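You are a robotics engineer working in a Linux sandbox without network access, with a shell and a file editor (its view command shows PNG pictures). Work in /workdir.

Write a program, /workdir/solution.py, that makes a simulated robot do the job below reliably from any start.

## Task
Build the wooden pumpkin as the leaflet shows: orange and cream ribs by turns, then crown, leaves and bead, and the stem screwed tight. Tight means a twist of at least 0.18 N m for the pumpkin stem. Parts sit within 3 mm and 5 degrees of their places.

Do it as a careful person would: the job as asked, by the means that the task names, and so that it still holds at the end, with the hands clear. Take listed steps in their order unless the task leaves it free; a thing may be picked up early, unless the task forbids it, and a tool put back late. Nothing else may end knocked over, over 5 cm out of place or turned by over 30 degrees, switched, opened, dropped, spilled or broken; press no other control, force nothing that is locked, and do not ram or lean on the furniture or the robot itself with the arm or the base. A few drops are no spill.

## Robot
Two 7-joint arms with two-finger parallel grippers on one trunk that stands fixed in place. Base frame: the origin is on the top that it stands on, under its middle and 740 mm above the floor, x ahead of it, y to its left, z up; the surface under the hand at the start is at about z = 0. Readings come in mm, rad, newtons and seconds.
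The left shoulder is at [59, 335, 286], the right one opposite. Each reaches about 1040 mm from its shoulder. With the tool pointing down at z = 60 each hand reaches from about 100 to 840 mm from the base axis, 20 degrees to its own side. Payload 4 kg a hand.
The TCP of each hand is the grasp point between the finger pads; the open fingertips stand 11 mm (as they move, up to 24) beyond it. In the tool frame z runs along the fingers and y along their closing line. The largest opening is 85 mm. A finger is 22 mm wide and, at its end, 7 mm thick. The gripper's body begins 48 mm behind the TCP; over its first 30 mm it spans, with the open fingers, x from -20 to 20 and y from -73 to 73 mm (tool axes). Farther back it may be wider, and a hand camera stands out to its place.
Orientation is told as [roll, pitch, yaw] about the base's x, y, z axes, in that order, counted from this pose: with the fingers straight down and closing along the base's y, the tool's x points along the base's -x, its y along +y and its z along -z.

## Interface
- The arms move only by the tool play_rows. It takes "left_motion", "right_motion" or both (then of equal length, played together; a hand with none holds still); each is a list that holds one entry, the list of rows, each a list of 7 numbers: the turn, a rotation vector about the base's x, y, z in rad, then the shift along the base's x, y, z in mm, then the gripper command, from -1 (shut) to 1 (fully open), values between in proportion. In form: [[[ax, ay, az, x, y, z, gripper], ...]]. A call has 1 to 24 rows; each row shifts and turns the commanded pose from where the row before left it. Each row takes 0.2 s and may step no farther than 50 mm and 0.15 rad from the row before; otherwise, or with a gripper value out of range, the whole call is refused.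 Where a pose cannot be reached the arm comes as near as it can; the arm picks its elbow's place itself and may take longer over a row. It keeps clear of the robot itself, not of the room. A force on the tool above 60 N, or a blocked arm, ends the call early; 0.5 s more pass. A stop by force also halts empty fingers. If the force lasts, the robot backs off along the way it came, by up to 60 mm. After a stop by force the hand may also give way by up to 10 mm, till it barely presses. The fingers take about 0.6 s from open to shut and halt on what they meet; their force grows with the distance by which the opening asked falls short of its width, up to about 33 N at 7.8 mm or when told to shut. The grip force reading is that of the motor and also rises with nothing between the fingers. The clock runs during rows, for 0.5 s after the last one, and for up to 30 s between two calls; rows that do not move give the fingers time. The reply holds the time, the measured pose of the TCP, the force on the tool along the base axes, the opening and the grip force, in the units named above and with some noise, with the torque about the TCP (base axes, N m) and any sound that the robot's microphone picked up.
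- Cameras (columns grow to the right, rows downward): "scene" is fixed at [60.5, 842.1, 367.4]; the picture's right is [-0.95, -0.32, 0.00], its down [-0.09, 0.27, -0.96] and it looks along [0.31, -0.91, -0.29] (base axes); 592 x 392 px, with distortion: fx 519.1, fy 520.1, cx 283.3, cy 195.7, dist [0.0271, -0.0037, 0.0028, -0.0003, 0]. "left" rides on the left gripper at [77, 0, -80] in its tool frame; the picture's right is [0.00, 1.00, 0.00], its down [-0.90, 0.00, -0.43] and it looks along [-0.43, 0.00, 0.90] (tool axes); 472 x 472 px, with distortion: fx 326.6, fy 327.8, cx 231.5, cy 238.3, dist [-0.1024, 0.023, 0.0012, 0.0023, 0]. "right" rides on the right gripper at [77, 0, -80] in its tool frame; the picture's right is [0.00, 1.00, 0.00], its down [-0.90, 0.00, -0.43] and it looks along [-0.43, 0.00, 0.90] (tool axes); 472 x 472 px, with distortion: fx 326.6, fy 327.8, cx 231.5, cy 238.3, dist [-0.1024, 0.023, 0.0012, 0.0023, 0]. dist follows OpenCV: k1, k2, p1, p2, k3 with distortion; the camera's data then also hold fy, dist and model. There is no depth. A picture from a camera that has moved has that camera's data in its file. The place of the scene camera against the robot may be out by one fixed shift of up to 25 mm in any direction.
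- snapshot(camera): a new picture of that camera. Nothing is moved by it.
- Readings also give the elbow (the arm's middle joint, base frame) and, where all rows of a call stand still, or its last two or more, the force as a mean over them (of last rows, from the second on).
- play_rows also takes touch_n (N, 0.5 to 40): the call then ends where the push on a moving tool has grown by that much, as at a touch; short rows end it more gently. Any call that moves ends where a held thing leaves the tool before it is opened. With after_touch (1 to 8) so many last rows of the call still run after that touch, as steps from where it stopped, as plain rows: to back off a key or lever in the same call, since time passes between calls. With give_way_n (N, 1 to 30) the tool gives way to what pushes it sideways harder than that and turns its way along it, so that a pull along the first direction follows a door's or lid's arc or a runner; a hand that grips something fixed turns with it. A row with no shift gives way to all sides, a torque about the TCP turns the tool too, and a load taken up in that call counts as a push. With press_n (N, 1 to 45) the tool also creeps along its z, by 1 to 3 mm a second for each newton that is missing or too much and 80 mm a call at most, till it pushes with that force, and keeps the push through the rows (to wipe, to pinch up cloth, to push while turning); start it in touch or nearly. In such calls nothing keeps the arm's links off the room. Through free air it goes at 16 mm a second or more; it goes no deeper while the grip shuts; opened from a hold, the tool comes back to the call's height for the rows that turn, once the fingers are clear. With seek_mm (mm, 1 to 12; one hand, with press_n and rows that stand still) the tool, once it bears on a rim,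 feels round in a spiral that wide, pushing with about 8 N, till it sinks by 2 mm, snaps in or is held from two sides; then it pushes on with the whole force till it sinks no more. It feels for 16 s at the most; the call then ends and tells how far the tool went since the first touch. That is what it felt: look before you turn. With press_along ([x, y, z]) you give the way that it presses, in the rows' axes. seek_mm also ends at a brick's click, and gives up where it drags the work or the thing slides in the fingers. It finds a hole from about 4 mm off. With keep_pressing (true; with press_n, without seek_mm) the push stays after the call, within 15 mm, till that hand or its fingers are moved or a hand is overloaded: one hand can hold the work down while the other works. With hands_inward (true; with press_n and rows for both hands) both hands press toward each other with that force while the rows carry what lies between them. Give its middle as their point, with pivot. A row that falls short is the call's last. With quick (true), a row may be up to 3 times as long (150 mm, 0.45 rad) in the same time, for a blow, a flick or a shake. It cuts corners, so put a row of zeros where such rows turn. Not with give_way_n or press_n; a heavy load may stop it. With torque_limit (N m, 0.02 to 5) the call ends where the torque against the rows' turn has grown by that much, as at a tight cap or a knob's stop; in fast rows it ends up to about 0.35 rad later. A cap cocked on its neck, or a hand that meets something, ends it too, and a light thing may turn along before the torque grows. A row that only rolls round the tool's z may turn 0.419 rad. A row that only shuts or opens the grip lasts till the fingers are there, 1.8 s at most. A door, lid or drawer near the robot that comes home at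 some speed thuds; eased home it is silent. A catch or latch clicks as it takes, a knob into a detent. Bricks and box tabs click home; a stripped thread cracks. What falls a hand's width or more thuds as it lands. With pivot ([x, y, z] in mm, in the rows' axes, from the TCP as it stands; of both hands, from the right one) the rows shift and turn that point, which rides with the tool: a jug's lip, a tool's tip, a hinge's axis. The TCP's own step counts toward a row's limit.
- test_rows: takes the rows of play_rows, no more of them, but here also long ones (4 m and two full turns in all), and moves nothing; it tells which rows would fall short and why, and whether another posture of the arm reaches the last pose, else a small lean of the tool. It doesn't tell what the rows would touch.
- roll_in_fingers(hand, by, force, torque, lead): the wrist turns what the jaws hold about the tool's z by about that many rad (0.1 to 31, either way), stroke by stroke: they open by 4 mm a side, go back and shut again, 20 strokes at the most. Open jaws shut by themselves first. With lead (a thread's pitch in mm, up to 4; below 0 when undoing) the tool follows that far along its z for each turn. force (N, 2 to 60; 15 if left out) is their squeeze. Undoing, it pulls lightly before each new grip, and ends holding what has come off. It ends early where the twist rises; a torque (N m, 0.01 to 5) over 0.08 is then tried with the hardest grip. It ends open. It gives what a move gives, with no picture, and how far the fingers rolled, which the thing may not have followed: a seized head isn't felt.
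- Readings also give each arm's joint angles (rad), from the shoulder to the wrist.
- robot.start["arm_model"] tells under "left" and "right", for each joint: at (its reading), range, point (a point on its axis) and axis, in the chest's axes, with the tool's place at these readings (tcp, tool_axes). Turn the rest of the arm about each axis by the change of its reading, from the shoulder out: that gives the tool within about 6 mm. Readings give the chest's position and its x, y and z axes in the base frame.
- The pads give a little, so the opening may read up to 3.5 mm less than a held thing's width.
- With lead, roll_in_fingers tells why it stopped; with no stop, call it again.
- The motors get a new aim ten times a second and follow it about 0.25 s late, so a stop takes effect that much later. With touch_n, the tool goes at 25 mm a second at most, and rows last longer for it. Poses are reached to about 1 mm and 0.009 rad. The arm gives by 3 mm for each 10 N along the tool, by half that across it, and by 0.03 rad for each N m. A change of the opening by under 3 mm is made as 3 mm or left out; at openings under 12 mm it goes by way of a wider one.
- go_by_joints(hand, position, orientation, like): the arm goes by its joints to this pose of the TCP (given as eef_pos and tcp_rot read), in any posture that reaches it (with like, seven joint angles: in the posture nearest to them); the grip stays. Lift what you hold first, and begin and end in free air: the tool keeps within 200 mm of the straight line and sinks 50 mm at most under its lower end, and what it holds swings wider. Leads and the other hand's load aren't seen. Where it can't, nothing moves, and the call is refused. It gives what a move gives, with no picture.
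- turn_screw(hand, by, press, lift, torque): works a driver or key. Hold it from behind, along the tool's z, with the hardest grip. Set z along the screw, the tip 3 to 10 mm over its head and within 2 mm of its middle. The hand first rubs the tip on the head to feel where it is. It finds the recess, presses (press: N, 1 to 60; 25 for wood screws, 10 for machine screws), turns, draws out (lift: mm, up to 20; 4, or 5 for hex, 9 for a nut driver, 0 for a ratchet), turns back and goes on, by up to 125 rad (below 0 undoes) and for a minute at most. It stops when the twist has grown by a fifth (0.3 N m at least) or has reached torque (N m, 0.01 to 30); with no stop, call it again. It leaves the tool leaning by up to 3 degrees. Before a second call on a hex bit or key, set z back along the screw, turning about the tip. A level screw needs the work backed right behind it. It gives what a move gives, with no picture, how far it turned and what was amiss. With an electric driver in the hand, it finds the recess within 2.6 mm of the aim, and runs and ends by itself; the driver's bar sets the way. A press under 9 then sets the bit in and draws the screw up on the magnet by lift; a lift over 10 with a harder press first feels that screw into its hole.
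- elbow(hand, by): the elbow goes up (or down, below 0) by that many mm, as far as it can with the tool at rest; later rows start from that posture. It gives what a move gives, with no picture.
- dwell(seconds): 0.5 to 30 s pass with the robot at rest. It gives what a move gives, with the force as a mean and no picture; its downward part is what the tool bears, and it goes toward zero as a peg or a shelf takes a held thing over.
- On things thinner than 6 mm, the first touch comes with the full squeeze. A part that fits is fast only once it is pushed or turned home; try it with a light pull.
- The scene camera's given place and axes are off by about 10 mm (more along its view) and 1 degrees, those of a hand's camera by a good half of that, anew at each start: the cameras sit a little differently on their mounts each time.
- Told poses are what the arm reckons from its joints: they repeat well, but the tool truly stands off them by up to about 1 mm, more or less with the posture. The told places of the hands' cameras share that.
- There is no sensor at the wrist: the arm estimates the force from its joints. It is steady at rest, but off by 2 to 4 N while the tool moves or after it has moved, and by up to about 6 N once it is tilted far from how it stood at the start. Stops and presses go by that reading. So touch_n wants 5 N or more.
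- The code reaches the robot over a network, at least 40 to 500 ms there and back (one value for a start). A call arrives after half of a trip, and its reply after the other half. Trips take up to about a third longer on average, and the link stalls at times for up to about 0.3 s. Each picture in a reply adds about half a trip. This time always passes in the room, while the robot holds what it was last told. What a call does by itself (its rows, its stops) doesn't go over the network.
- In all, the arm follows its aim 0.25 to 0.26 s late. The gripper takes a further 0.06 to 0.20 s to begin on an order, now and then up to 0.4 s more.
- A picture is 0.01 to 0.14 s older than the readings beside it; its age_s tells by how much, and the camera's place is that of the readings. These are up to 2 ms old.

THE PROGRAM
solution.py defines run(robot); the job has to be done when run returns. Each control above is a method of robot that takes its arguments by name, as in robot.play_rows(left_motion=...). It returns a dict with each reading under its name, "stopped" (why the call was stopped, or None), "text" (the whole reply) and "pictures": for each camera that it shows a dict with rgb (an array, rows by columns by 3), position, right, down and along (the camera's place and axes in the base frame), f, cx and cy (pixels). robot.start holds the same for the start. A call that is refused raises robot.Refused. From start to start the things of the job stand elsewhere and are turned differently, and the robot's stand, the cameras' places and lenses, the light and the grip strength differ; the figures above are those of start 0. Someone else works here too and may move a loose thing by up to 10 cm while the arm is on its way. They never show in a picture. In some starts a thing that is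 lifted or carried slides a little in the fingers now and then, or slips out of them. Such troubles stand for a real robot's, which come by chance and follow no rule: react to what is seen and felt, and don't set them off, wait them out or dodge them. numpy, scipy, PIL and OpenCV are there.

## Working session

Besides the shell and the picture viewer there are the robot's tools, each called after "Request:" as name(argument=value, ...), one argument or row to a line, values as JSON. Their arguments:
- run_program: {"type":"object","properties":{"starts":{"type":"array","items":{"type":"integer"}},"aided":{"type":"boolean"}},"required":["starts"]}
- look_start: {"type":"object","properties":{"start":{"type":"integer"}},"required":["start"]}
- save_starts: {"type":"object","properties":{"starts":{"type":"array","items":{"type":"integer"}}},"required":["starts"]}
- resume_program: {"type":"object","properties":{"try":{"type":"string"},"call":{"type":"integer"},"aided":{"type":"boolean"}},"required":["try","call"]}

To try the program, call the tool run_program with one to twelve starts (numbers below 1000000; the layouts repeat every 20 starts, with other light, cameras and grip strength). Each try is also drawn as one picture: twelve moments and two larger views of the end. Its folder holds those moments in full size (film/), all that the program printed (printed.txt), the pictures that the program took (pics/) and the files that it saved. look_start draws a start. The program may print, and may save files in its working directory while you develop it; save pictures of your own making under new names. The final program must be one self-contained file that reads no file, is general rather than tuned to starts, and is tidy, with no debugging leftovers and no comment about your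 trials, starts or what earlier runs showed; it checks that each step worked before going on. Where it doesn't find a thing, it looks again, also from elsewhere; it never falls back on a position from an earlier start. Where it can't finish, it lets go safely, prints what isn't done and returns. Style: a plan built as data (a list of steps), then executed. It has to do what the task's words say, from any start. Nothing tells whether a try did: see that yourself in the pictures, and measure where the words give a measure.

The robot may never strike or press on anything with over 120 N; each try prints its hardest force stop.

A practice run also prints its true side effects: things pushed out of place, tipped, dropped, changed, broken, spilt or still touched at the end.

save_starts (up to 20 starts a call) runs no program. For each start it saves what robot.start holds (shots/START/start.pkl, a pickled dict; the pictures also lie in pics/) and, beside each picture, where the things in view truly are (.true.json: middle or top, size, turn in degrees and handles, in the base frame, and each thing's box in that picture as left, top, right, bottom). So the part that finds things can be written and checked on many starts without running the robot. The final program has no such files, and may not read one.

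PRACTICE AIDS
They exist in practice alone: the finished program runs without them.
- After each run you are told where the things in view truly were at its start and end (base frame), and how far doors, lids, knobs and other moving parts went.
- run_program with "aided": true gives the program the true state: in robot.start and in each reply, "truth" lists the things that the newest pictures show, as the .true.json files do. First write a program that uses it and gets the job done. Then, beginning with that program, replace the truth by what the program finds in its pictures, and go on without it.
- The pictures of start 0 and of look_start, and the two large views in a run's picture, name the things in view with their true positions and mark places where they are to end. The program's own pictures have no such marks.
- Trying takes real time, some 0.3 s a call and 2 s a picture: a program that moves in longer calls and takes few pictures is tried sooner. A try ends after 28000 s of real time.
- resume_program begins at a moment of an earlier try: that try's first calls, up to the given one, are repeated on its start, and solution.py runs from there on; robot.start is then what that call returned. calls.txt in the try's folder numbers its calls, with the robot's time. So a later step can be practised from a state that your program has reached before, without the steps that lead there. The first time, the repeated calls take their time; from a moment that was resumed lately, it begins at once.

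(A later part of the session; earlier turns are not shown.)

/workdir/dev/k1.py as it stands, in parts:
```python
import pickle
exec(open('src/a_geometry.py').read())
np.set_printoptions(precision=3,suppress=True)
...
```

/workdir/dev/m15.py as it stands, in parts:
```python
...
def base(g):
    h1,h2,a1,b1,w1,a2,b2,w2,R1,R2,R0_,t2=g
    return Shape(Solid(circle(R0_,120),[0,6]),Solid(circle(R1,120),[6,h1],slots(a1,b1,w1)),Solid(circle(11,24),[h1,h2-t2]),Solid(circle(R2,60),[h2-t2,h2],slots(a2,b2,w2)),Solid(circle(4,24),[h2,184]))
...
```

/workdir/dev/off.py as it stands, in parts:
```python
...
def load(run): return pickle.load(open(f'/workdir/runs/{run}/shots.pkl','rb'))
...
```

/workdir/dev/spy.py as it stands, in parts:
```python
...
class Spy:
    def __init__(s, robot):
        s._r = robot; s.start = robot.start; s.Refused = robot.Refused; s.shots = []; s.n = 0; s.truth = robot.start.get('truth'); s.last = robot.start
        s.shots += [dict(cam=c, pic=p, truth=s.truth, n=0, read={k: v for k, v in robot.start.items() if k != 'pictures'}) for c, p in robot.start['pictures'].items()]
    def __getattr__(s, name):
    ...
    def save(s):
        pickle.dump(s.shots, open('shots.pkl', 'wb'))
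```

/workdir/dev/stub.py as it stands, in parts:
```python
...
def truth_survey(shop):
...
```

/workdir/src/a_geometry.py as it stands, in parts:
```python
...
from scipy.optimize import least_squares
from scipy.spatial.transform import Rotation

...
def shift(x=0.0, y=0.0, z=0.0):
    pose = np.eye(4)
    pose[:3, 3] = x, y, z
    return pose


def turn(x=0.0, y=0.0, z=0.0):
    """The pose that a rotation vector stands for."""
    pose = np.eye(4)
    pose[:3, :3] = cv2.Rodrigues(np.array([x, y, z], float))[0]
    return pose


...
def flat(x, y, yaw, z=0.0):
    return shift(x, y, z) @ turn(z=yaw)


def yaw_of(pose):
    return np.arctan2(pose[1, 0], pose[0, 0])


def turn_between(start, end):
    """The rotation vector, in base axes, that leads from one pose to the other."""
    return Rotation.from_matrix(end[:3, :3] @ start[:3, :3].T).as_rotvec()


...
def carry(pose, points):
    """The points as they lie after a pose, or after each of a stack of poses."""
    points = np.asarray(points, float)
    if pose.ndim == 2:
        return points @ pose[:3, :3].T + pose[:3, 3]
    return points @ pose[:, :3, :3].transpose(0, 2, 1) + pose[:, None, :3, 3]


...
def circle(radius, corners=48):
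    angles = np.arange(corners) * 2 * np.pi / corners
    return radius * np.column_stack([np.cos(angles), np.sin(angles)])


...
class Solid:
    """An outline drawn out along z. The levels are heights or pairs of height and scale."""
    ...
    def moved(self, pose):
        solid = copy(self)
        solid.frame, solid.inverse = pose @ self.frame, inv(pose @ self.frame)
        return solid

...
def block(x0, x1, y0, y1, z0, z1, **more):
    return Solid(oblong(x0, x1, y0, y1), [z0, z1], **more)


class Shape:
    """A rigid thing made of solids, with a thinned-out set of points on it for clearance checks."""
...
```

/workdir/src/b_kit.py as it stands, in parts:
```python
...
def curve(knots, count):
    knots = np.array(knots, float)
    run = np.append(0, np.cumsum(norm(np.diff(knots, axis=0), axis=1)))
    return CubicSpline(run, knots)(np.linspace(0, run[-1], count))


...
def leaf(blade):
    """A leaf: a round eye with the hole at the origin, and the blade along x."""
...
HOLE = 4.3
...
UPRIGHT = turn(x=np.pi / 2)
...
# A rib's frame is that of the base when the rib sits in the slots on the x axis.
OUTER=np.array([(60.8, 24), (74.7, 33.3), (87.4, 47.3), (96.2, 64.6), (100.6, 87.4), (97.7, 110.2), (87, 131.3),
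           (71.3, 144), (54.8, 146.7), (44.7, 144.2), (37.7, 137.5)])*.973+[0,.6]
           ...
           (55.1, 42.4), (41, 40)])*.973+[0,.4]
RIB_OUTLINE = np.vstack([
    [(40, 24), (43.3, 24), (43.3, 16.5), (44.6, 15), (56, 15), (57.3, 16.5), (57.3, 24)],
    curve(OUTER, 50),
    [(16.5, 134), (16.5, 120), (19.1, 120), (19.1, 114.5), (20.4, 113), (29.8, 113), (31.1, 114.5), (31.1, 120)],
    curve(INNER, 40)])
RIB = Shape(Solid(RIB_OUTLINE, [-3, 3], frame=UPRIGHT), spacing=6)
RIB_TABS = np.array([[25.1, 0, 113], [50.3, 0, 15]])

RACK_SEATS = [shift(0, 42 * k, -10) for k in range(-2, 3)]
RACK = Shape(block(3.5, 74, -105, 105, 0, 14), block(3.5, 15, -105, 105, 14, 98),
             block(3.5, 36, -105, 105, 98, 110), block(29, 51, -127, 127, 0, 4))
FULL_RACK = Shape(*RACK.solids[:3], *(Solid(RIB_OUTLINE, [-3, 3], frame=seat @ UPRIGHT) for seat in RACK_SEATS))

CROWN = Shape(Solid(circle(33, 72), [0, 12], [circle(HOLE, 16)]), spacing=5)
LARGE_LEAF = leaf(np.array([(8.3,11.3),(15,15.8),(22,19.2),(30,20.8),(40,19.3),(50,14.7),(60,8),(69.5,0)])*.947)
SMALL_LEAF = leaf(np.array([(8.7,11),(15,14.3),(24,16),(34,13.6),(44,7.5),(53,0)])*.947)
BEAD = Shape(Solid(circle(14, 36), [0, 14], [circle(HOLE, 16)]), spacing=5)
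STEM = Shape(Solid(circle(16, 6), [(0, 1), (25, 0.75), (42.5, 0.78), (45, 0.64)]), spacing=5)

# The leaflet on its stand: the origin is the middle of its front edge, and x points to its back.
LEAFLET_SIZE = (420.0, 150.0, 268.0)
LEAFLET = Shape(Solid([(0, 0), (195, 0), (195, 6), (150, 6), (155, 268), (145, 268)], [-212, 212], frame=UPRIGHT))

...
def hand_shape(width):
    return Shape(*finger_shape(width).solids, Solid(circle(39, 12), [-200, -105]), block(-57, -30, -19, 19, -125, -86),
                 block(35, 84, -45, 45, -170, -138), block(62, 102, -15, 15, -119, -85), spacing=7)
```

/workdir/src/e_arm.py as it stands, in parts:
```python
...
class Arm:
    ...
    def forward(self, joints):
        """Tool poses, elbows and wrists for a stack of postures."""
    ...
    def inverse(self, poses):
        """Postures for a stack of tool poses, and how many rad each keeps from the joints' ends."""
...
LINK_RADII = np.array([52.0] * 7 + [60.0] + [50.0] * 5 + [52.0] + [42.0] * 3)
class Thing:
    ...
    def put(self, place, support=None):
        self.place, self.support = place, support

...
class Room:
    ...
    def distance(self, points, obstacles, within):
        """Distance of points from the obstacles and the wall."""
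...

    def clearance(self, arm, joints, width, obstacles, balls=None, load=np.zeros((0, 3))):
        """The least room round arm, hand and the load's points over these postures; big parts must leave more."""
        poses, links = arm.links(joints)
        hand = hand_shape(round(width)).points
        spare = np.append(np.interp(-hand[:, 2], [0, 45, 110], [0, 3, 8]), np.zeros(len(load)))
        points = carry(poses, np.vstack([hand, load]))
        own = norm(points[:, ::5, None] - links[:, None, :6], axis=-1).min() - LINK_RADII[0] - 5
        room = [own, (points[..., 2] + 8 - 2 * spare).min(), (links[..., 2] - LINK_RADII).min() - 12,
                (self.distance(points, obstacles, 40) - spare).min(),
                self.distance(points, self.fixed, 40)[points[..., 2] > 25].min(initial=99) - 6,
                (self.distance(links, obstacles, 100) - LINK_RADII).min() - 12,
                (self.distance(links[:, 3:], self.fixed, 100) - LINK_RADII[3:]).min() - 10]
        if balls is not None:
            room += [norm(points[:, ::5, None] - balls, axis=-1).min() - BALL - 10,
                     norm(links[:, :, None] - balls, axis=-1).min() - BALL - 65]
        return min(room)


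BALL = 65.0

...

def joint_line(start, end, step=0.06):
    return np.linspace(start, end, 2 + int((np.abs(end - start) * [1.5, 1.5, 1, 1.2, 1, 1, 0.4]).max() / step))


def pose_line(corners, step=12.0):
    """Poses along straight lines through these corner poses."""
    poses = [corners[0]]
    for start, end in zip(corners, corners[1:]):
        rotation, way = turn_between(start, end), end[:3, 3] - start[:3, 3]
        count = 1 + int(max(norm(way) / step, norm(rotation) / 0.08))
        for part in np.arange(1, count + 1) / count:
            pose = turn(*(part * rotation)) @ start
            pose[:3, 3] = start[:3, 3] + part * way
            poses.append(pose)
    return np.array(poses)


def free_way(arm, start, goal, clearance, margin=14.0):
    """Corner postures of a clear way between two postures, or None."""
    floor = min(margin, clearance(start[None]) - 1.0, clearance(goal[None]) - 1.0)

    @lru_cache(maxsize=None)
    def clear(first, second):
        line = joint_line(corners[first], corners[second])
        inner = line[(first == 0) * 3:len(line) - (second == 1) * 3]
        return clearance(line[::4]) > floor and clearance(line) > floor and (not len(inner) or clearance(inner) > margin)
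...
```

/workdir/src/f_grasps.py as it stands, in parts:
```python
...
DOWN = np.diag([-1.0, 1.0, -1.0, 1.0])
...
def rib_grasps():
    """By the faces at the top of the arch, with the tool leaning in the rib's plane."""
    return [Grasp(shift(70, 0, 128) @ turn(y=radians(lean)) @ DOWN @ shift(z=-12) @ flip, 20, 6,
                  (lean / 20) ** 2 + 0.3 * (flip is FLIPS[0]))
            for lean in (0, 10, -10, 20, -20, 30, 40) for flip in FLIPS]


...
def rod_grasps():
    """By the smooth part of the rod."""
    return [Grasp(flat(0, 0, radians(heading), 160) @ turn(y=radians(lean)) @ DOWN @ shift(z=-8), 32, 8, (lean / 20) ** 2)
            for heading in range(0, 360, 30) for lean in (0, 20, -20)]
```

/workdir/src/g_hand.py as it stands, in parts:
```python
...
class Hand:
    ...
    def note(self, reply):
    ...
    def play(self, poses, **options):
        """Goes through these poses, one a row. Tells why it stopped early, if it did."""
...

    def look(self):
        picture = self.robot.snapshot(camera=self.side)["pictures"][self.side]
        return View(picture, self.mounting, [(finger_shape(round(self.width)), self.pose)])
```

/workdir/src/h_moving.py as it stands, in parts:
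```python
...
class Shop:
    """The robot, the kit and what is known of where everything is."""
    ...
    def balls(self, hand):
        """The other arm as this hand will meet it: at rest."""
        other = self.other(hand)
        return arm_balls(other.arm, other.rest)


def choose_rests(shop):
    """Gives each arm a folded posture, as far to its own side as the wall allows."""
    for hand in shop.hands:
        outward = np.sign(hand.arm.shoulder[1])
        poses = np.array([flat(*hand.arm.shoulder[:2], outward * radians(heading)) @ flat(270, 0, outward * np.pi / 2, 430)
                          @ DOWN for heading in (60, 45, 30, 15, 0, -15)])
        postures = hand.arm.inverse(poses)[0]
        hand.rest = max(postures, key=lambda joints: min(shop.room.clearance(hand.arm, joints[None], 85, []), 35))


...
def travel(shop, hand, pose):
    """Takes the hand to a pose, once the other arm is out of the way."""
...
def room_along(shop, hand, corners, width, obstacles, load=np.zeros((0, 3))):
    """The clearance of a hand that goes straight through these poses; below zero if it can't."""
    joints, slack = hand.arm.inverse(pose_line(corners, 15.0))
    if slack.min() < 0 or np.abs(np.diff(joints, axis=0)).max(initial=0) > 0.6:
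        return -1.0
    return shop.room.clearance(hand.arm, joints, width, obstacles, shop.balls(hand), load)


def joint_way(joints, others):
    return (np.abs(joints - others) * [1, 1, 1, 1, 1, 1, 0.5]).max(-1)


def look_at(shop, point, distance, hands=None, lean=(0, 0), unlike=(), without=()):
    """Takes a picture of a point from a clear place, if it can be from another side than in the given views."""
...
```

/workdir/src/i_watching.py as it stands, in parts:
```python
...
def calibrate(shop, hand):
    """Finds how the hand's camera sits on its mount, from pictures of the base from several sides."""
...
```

```bash
cd /workdir; python - <<'E'
p='src/b_kit.py'; s=open(p).read()
i=s.index('OUTER=np'); j=s.index('# The leaflet on its stand')
s=s[:i]+'''RIB_OUTLINE = np.vstack([
    [(40, 24), (43.1, 24), (43.1, 16.7), (44.4, 15.3), (55.8, 15.3), (57.1, 16.7), (57.1, 24)],
    curve([(59.2, 24), (72.8, 32.9), (85.2, 46.5), (93.8, 63.4), (98.1, 85.6), (95.1, 107.8), (84.5, 128.2),
           (69.4, 140.8), (53.3, 143.3), (43.5, 140.8), (36.7, 134)], 50),
    [(16.4, 134), (16.4, 120.2), (19.2, 120.2), (19.2, 114.7), (20.5, 113.4), (29.8, 113.4), (31.1, 114.7), (31.1, 120.2)],
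    curve([(47.6, 120.3), (57.6, 121), (67.6, 114.5), (75, 103.1), (78.4, 85.4), (75.1, 65.9), (66.3, 51.3),
           (53.6, 41.7), (40, 39.3)], 40)])
RIB = Shape(Solid(RIB_OUTLINE, [-3, 3], frame=UPRIGHT), spacing=6)
RIB_TABS = np.array([[25.1, 0, 113.4], [50.1, 0, 15.3]])

RACK_SEATS = [shift(0, 42 * k, -10) for k in range(-2, 3)]
RACK = Shape(block(3.3, 74.5, -105.3, 105.3, 0, 14), block(3.3, 15, -105.3, 105.3, 14, 97),
             block(3.3, 34.5, -105.3, 105.3, 97, 110), block(29, 51, -127, 127, 0, 4))
FULL_RACK = Shape(*RACK.solids[:3], *(RIB.solids[0].moved(seat) for seat in RACK_SEATS))

CROWN = Shape(Solid(circle(33.3, 72), [0, 12], [circle(HOLE, 16)]), spacing=5)
LARGE_LEAF = leaf([(7.7, 10.5), (14.2, 15.6), (20.8, 18.7), (28.4, 20), (37.9, 18.9), (47.4, 15), (56.8, 9.2), (66.6, 0)])
SMALL_LEAF = leaf([(8.4, 10.1), (14.2, 13.4), (22.7, 15.1), (32.2, 13.1), (41.7, 8), (50.5, 0)])
BEAD = Shape(Solid(circle(14, 36), [(0, 0.9), (3.5, 0.975), (7, 1), (10.5, 0.975), (14, 0.9)], [circle(HOLE, 16)]), spacing=5)
STEM = Shape(Solid(circle(16.1, 6), [(0, 1), (24.5, 0.753), (42.2, 0.78), (45.1, 0.65)]), spacing=5)

'''+s[j:]
open(p,'w').write(s)

p='src/e_arm.py'; s=open(p).read()
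i=s.index('    def clearance(self'); j=s.index('BALL = 65.0')
s=s[:i]+'''    def clearance(self, arm, joints, width, obstacles, balls=None, load=np.zeros((0, 3))):
        """The room round arm, hand and the load's points in each of these postures; big parts must leave more."""
        poses, links = arm.links(joints)
        hand = hand_shape(round(width)).points
        spare = np.append(np.interp(-hand[:, 2], [0, 45, 110], [0, 3, 8]), np.zeros(len(load)))
        points = carry(poses, np.vstack([hand, load]))
        rooms = [points[..., 2] + 8 - 2 * spare,
                 self.distance(points, obstacles, 40) - spare,
                 self.distance(points, self.fixed, 40) - 6,
                 norm(points[:, ::5, None] - links[:, None, :6], axis=-1) - LINK_RADII[0] - 5,
                 np.minimum(self.distance(links, obstacles, 100), links[..., 2]) - LINK_RADII - 12,
                 self.distance(links[:, 3:], self.fixed, 100) - LINK_RADII[3:] - 10]
        if balls is not None:
            rooms += [norm(points[:, ::5, None] - balls, axis=-1) - BALL - 10,
                      norm(links[:, :, None] - balls, axis=-1) - BALL - 65]
        return np.min([room.reshape(len(joints), -1).min(1) for room in rooms], 0)


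'''+s[j:]
i=s.index('def joint_line'); j=s.index('def pose_line')
s=s[:i]+'''def joint_way(start, end):
    """How far it is between postures, each joint counting by how much it swings the hand."""
    return norm((end - start) * [1.5, 1.5, 1, 1.2, 1, 1, 0.4], axis=-1)


def joint_line(start, end, step=0.06):
    return np.linspace(start, end, 2 + int(joint_way(start, end) / step))


'''+s[j:]
i=s.index('def free_way')
s=s[:i]+'''def stopovers(arm, start, goal):
    """Postures that a way may lead through: above and behind both ends, and scattered high between them."""
    poses, _, wrists = arm.forward(np.array([start, goal]))
    raised = np.array([shift(*(pull * (arm.shoulder - wrist)[:2]), up) @ pose @ shift(z=-back)
                       for pose, wrist in zip(poses, wrists) for pull in (0.0, 0.15, -0.15)
                       for up, back in ((70, 0), (0, 70), (150, 0), (70, 90), (260, 0))])
    joints, slack = arm.inverse(raised)
    chance = np.random.default_rng(0).uniform(size=(60, 7))
    scattered = start + (goal - start) * chance[:, :1]
    scattered[:, 0] += 1.4 * (chance[:, 1] - 0.5)
    scattered[:, 1] = chance[:, 2] * 0.9 - 0.3
    scattered[:, 3] = 1.1 + 0.9 * chance[:, 3] - 0.8 * scattered[:, 1]
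    scattered[:, 4] *= chance[:, 4]
    scattered[:, 5] = np.minimum(np.pi - scattered[:, 1] - scattered[:, 3], 1.9)
    scattered[:, 6] = start[6] + (goal - start)[6] * chance[:, 6]
    return np.vstack([joints[slack > 0], scattered[arm.slack(scattered) > 0]])


def free_way(arm, start, goal, clearance, margin=20.0):
    """Corner postures of a clear way between two postures, or None. Near its ends it may have less room."""
    corners = np.vstack([start, goal, stopovers(arm, start, goal)])
    first, last = clearance(corners[:2]) - 1.5

    def clear(joints):
        needed = np.minimum(first + 25 * joint_way(start, joints), last + 25 * joint_way(goal, joints))
        return clearance(joints) > np.minimum(needed, margin)

    @lru_cache(maxsize=None)
    def passable(one, other):
        line = joint_line(corners[one], corners[other])
        return all(clear(line[k::4]).all() for k in (2, 0, 1, 3) if k < len(line))

    if passable(0, 1):
        return corners[:2]
    corners = corners[clear(corners)]
    lengths = joint_way(corners[:, None], corners) + 0.3
    for _ in range(400):
        before, route = dijkstra(lengths, indices=1, return_predecessors=True)[1], [0]
        if before[0] < 0:
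            break
        while route[-1] != 1:
            route.append(before[route[-1]])
        blocked = next((leg for leg in zip(route, route[1:]) if not passable(*leg)), None)
        if blocked is None:
            return corners[route]
        lengths[blocked] = lengths[blocked[::-1]] = np.inf
    return None
'''
open(p,'w').write(s)
p='src/a_geometry.py'; s=open(p).read()
s=s.replace("from scipy.spatial.transform","from scipy.sparse.csgraph import dijkstra\nfrom scipy.spatial.transform"); open(p,'w').write(s)
p='src/h_moving.py'; s=open(p).read()
s=s.replace('''def joint_way(joints, others):
    return (np.abs(joints - others) * [1, 1, 1, 1, 1, 1, 0.5]).max(-1)


''','').replace("shop.balls(hand), load)\n","shop.balls(hand), load).min()\n").replace("joints[None], 85, []), 35)","joints[None], 85, [])[0], 35)")
open(p,'w').write(s)
p='src/f_grasps.py'; s=open(p).read()
s=s.replace("shift(70, 0, 128) @","shift(68, 0, 126) @").replace("radians(heading), 160)","radians(heading), 155)"); open(p,'w').write(s)
p='src/g_hand.py'; s=open(p).read()
s=s.replace('''    def look(self):
''','''    def wait(self, seconds=0.5):
        self.note(self.robot.dwell(seconds=seconds))

    def look(self):
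        self.wait()
''')
open(p,'w').write(s)
E
cat >> dev/spy.py <<'E'

def dev_state(shop):
    L = lambda a: None if a is None else np.asarray(a).tolist()
    return dict(things={n: (L(t.place), None if t.support is None else getattr(t.support, 'name', None) or t.support.side) for n, t in shop.things.items()},
                hands={h.side: (L(h.aim), h.opening, L(h.mounting), h.calibrated, L(h.rest), L(h.camera), h.load and h.load.name) for h in shop.hands},
                wall=L(shop.room.wall), working=shop.working.side, start={k: shop.robot.start[k] for k in ('arm_model', 'chest position')},
                extra={k: L(v) for k, v in vars(shop).items() if k in ('top',)})
def checkpoint(shop, name=''):
    shop.robot.states[shop.robot.n] = dev_state(shop); pickle.dump(shop.robot.states, open('states.pkl', 'wb'))
    log('checkpoint', shop.robot.n, name, 't', shop.robot.last.get('time'))
def log(*a):
    with open('log.txt', 'a') as f: print(*a, file=f)
def resumed_shop(robot, n, st):
    robot.n = n; r = robot.start = dict(robot.start); r.update(st['start']); r.update(robot._r.dwell(seconds=0.5)); robot.n += 1; r.update(st['start'])
    r['pictures'] = {s: dict(rgb=np.zeros((4, 4, 3)), right=[1, 0, 0], down=[0, 1, 0], along=[0, 0, 1], position=[0, 0, 0], f=1, cx=0, cy=0) for s in ('left', 'right')}
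    shop = Shop(robot); A = lambda a: None if a is None else np.array(a)
    by = {**shop.things, **{h.side: h for h in shop.hands}, None: None}
    for n, (p, s) in st['things'].items(): shop.things[n].put(A(p), by[s])
    for h in shop.hands:
        a, h.opening, m, h.calibrated, r, c, l = st['hands'][h.side]; h.aim, h.mounting, h.rest, h.camera, h.load = A(a), A(m), A(r), A(c), by[l]
    shop.room.wall = A(st['wall']); shop.working = by[st['working']]
    for k, v in st.get('extra', {}).items(): setattr(shop, k, A(v))
    return shop
E
sed -i "s/s.shots = \[\]; s.n = 0;/s.shots = []; s.states = {}; s.n = 0;/; s/for c, p in robot.start\['pictures'\].items()\]/for c, p in robot.start.get('pictures', {}).items()]/" dev/spy.py
cat > dev/state.py <<'E'
import pickle,sys,numpy as np
def plain(o):
    if isinstance(o,dict): return {k:plain(v) for k,v in o.items()}
    if isinstance(o,(list,tuple)): return [plain(v) for v in o]
    if isinstance(o,(np.ndarray,np.generic)): return o.tolist()
    return o
st=pickle.load(open(f'/workdir/runs/{sys.argv[1]}/states.pkl','rb'))[int(sys.argv[2])]
open('/workdir/dev/_state.py','w').write(f'\nSTATE_N={sys.argv[2]}\nSTATE={plain(st)!r}\n')
E
cat > dev/e10.py <<'E'
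def run(robot):
    robot = Spy(robot)
    try:
        shop = Shop(robot)
        truth_survey(shop)
        hand = shop.hands[0]
        calibrate(shop, hand)
        print(hand.side, hand.mounting[:3, 3], np.degrees(turn_between(np.eye(4), hand.mounting)), shop.base.pose[:2, 3], np.degrees(yaw_of(shop.base.pose)), hand.reply['time'])
        checkpoint(shop, 'calibrated')
        def err(t): log(t, hand.reply['time'], (hand.pose - hand.aim)[:3, 3], 1000 * turn_between(hand.aim, hand.pose), hand.force)
        for P in (flat(400, 100, 1, 300), flat(300, 0, 3, 250), flat(350, 250, 2.5, 260)):
            travel(shop, hand, P @ DOWN); err('travel')
            for k in range(5): hand.wait(); err('  wait')
            for k in range(3): hand.play([hand.aim]); err('  still row')
        for k in range(10): hand.play([shift(0.3) @ hand.aim]); err('x+0.3')
        for k in range(10): hand.play([shift(0, -0.3) @ hand.aim]); err('y-0.3')
        for k in range(6): hand.play([shift(0, 0, -2) @ hand.aim]); err('z-2')
        for k in range(6): hand.play([hand.aim @ turn(0.003)]); err('rx 3')
    finally:
        robot.save()
E
sh dev/build.sh dev/spy.py dev/stub.py dev/e10.py; python -c "import solution"
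```

```text
(no output)
```

Request:
run_program(
  starts=[0],
  aided=true,
)

```text
start 0: the program ran to its end; ended at 202 s after 121 calls; force stops 0; side effects: none; picture: runs/012_start0/film.png
truly, at the start (base frame, mm): pumpkin base middle [251.0, -18.0, 92.0], turned 150.0 degrees; orange rib middle [216.0, 282.0, 69.0], turned -90.0 degrees; orange rib middle [258.0, 282.0, 69.0], turned -90.0 degrees; orange rib middle [300.0, 282.0, 69.0], turned -90.0 degrees; orange rib middle [342.0, 282.0, 69.0], turned -90.0 degrees; orange rib middle [384.0, 282.0, 69.0], turned -90.0 degrees; cream rib middle [216.0, -183.0, 69.0], turned 90.0 degrees; cream rib middle [258.0, -183.0, 69.0], turned 90.0 degrees; cream rib middle [300.0, -183.0, 69.0], turned 90.0 degrees; cream rib middle [342.0, -183.0, 69.0], turned 90.0 degrees; cream rib middle [384.0, -183.0, 69.0], turned 90.0 degrees; crown disc middle [521.0, 295.0, 6.0], turned -165.0 degrees; large leaf middle [394.0, 387.0, 4.0], turned -164.0 degrees; small leaf middle [345.0, -400.0, 4.0], turned -70.0 degrees; pumpkin stem middle [400.0, -477.0, 12.0], turned -122.0 degrees; leaflet middle [625.0, -23.0, 133.0], turned -88.0 degrees
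truly, at the end (base frame, mm): pumpkin base middle [251.0, -18.0, 92.0], turned 150.0 degrees; orange rib middle [216.0, 282.0, 69.0], turned -90.0 degrees; orange rib middle [258.0, 282.0, 69.0], turned -90.0 degrees; orange rib middle [300.0, 282.0, 69.0], turned -90.0 degrees; orange rib middle [342.0, 282.0, 69.0], turned -90.0 degrees; orange rib middle [384.0, 282.0, 69.0], turned -90.0 degrees; cream rib middle [216.0, -183.0, 69.0], turned 90.0 degrees; cream rib middle [258.0, -183.0, 69.0], turned 90.0 degrees; cream rib middle [300.0, -183.0, 69.0], turned 90.0 degrees; cream rib middle [342.0, -183.0, 69.0], turned 90.0 degrees; cream rib middle [384.0, -183.0, 69.0], turned 90.0 degrees; crown disc middle [521.0, 295.0, 6.0], turned -165.0 degrees; large leaf middle [394.0, 387.0, 4.0], turned -164.0 degrees; small leaf middle [345.0, -400.0, 4.0], turned -70.0 degrees; wooden bead middle [262.0, -276.0, 7.0], turned -12.0 degrees; leaflet middle [625.0, -23.0, 133.0], turned -88.0 degrees
not found []
left [1.11 2.06 8.21] [-0.26  0.55 -0.06] [250.95 -17.97] 150.23499388320644 118.2
```

```bash
cd /workdir; cat runs/012_start0/log.txt
```

```text
checkpoint 60 calibrated t 118.2
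travel 124.8 [-0.46  0.32 -0.1 ] [-5.29  1.02  0.01] [-1.6  0.  -0.1]
  wait 126.0 [-0.46  0.02 -0.1 ] [-4.21  2.69  4.  ] [-1.1 -0.5  0. ]
  wait 127.3 [-0.46  0.02 -0.1 ] [-4.21  2.69  4.  ] [-1.1 -0.5  0. ]
  wait 128.6 [-0.46  0.02 -0.1 ] [-4.21  2.69  4.  ] [-1.1 -0.5  0. ]
  wait 129.9 [-0.46  0.02 -0.1 ] [-4.21  2.69  4.  ] [-1.  -0.4  0. ]
  wait 131.2 [-0.46  0.02 -0.1 ] [-4.21  2.69  4.  ] [-1.1 -0.5  0. ]
  still row 132.2 [-0.46  0.02 -0.1 ] [-4.21  2.69  4.  ] [-1.1 -0.5  0. ]
  still row 133.2 [-0.46  0.02 -0.1 ] [-4.21  2.69  4.  ] [-1.1 -0.5  0. ]
  still row 134.2 [-0.46  0.02 -0.1 ] [-4.21  2.69  4.  ] [-1.1 -0.5  0. ]
travel 143.2 [ 0.37 -0.77 -0.9 ] [ 6.93 -1.   -3.  ] [-1.4 -1.4  0.9]
  wait 144.5 [ 0.37 -0.47  0.1 ] [ 2.97 -0.43 -3.  ] [-1.5 -1.3  0.7]
  wait 145.7 [ 0.37 -0.47 -0.  ] [ 2.97 -0.43 -3.  ] [-1.5 -1.3  0.7]
  wait 147.0 [ 0.37 -0.47 -0.  ] [ 2.97 -0.43 -3.  ] [-1.4 -1.3  0.7]
  wait 148.3 [ 0.37 -0.47 -0.  ] [ 2.97 -0.43 -3.  ] [-1.4 -1.3  0.7]
  wait 149.6 [ 0.37 -0.47 -0.  ] [ 2.97 -0.43 -3.  ] [-1.5 -1.3  0.7]
  still row 150.6 [ 0.37 -0.47 -0.  ] [ 2.97 -0.43 -3.  ] [-1.5 -1.3  0.7]
  still row 151.6 [ 0.37 -0.47 -0.  ] [ 2.97 -0.43 -3.  ] [-1.5 -1.3  0.7]
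  still row 152.6 [ 0.37 -0.47 -0.  ] [ 2.97 -0.43 -3.  ] [-1.5 -1.3  0.7]
travel 160.9 [-0.32 -0.56 -0.3 ] [1.19 1.6  3.  ] [0.6 0.4 0.6]
  wait 162.2 [-0.22 -0.06 -0.1 ] [-0. -0.  3.] [0.6 0.4 0.6]
  wait 163.5 [-0.22 -0.06 -0.1 ] [-0. -0.  3.] [0.6 0.3 0.7]
  wait 164.7 [-0.22 -0.06 -0.1 ] [-0. -0.  3.] [0.6 0.3 0.7]
  wait 166.0 [-0.22 -0.06 -0.1 ] [-0. -0.  3.] [0.5 0.3 0.7]
  wait 167.3 [-0.22 -0.06 -0.1 ] [-0. -0.  3.] [0.6 0.3 0.7]
  still row 168.3 [-0.22 -0.06 -0.1 ] [-0. -0.  3.] [0.5 0.3 0.7]
  still row 169.3 [-0.22 -0.06 -0.1 ] [-0. -0.  3.] [0.6 0.3 0.7]
  still row 170.3 [-0.22 -0.06 -0.1 ] [-0. -0.  3.] [0.5 0.3 0.7]
x+0.3 171.3 [-0.52 -0.06 -0.1 ] [-0. -0.  3.] [0.5 0.3 0.7]
x+0.3 172.3 [ 0.58 -0.96 -0.4 ] [-0. -0.  3.] [0.2 0.7 1. ]
x+0.3 173.3 [ 0.28 -0.86 -0.4 ] [-0. -0.  3.] [0.3 0.7 1. ]
x+0.3 174.3 [-0.02 -0.86 -0.5 ] [-0. -0.  3.] [0.4 0.7 0.9]
x+0.3 175.3 [ 0.48 -0.46 -0.4 ] [-1.6   1.19  3.  ] [-0.3  0.2  0.5]
x+0.3 176.3 [-0.12 -0.46 -0.3 ] [-0. -0.  3.] [-0.3  0.1  0.5]
x+0.3 177.3 [ 0.48 -0.06 -0.3 ] [-0. -0.  3.] [-0.1 -0.1  0.3]
x+0.3 178.3 [ 0.18 -0.06 -0.4 ] [-0. -0.  3.] [-0.1  0.   0.3]
x+0.3 179.3 [-0.12 -0.06 -0.4 ] [-0. -0.  3.] [-0.1  0.   0.4]
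x+0.3 180.3 [-0.42 -0.06 -0.4 ] [-0. -0.  3.] [-0.2  0.   0.3]
y-0.3 181.3 [-0.12 -1.06 -0.4 ] [-0. -0.  3.] [-0.2  0.4  0.1]
y-0.3 182.3 [-0.12 -0.66 -0.4 ] [-0. -0.  3.] [-0.2  0.3  0.1]
y-0.3 183.3 [-0.12 -0.36 -0.4 ] [-0. -0.  3.] [-0.2  0.3  0.1]
y-0.3 184.3 [ 0.18 -0.96 -0.4 ] [-0. -0.  3.] [-0.7  0.3  0. ]
y-0.3 185.3 [ 0.18 -0.56 -0.4 ] [-0. -0.  3.] [-0.8  0.4  0. ]
y-0.3 186.3 [ 0.18 -0.26 -0.4 ] [-0. -0.  3.] [-0.7  0.3  0. ]
y-0.3 187.3 [ 0.18  0.04 -0.4 ] [-0. -0.  3.] [-0.8  0.2  0. ]
y-0.3 188.2 [ 0.38 -0.66 -0.5 ] [-0. -0.  3.] [-0.5 -0.3  0. ]
y-0.3 189.2 [ 0.38 -0.26 -0.5 ] [-0. -0.  3.] [-0.5 -0.4  0.1]
y-0.3 190.2 [ 0.38  0.04 -0.5 ] [-0. -0.  3.] [-0.6 -0.3  0.1]
z-2 191.2 [ 0.38  0.14 -0.7 ] [-1.6   1.19  3.  ] [-0.8 -0.6  0.4]
z-2 192.2 [-0.32 -0.26 -0.  ] [-0. -0.  3.] [-0.6 -0.6  0.4]
z-2 193.2 [-0.22 -0.16 -0.3 ] [-1.6   1.19  3.  ] [ 0.1 -0.7  0.2]
z-2 194.2 [-0.32 -0.56 -0.2 ] [-1.6   1.19  3.  ] [ 1.1 -0.3  0.2]
z-2 195.2 [-0.32 -0.16 -0.1 ] [-1.6   1.19  3.  ] [ 0.7 -1.4 -0.4]
z-2 196.2 [-0.32 -0.46 -0.  ] [-0. -0.  3.] [ 0.2 -0.6 -0.4]
rx 3 197.2 [-0.22 -0.36  0.1 ] [-2.41  1.79  3.  ] [ 0.2 -0.6 -0.4]
rx 3 198.1 [-0.32 -0.76 -0.  ] [ 5.2  -1.38  2.99] [-0.1 -1.6  0.3]
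rx 3 199.2 [ 0.58 -0.46 -0.2 ] [5.   0.02 2.99] [ 0.  -1.5  0.8]
rx 3 200.1 [ 0.58 -0.46 -0.2 ] [2.59 1.81 3.  ] [ 0.  -1.5  0.8]
rx 3 201.1 [ 0.58 -0.46 -0.2 ] [0.19 3.6  3.  ] [-0.1 -1.5  0.7]
rx 3 202.1 [ 0.58 -0.56 -0.2 ] [-0.39 -2.2   3.  ] [-0.1 -2.1  1.5]
```

```bash
cd /workdir; wc -l src/*.py dev/*.py
```

```text
   207 src/a_geometry.py
    86 src/b_kit.py
   146 src/c_vision.py
   213 src/e_arm.py
    47 src/f_grasps.py
    84 src/g_hand.py
   120 src/h_moving.py
    63 src/i_watching.py
    60 src/j_handling.py
    17 dev/e1.py
    20 dev/e10.py
    28 dev/e2.py
    25 dev/e3.py
    31 dev/e4.py
    23 dev/e5.py
    22 dev/e6.py
    25 dev/e7.py
    31 dev/e8.py
    18 dev/e9.py
    21 dev/geo.py
    11 dev/k1.py
    25 dev/k2.py
    21 dev/layouts.py
    43 dev/lib0.py
    14 dev/m1.py
    15 dev/m10.py
     8 dev/m11.py
    29 dev/m12.py
    16 dev/m13.py
    21 dev/m14.py
    43 dev/m15.py
    15 dev/m16.py
    43 dev/m17.py
    32 dev/m18.py
    30 dev/m2.py
    19 dev/m3.py
     8 dev/m4.py
     8 dev/m5.py
    37 dev/m6.py
    21 dev/m7.py
    43 dev/m8.py
     8 dev/m9.py
     9 dev/mont.py
    31 dev/off.py
    46 dev/spy.py
     8 dev/state.py
    46 dev/stub.py
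  1937 total
```

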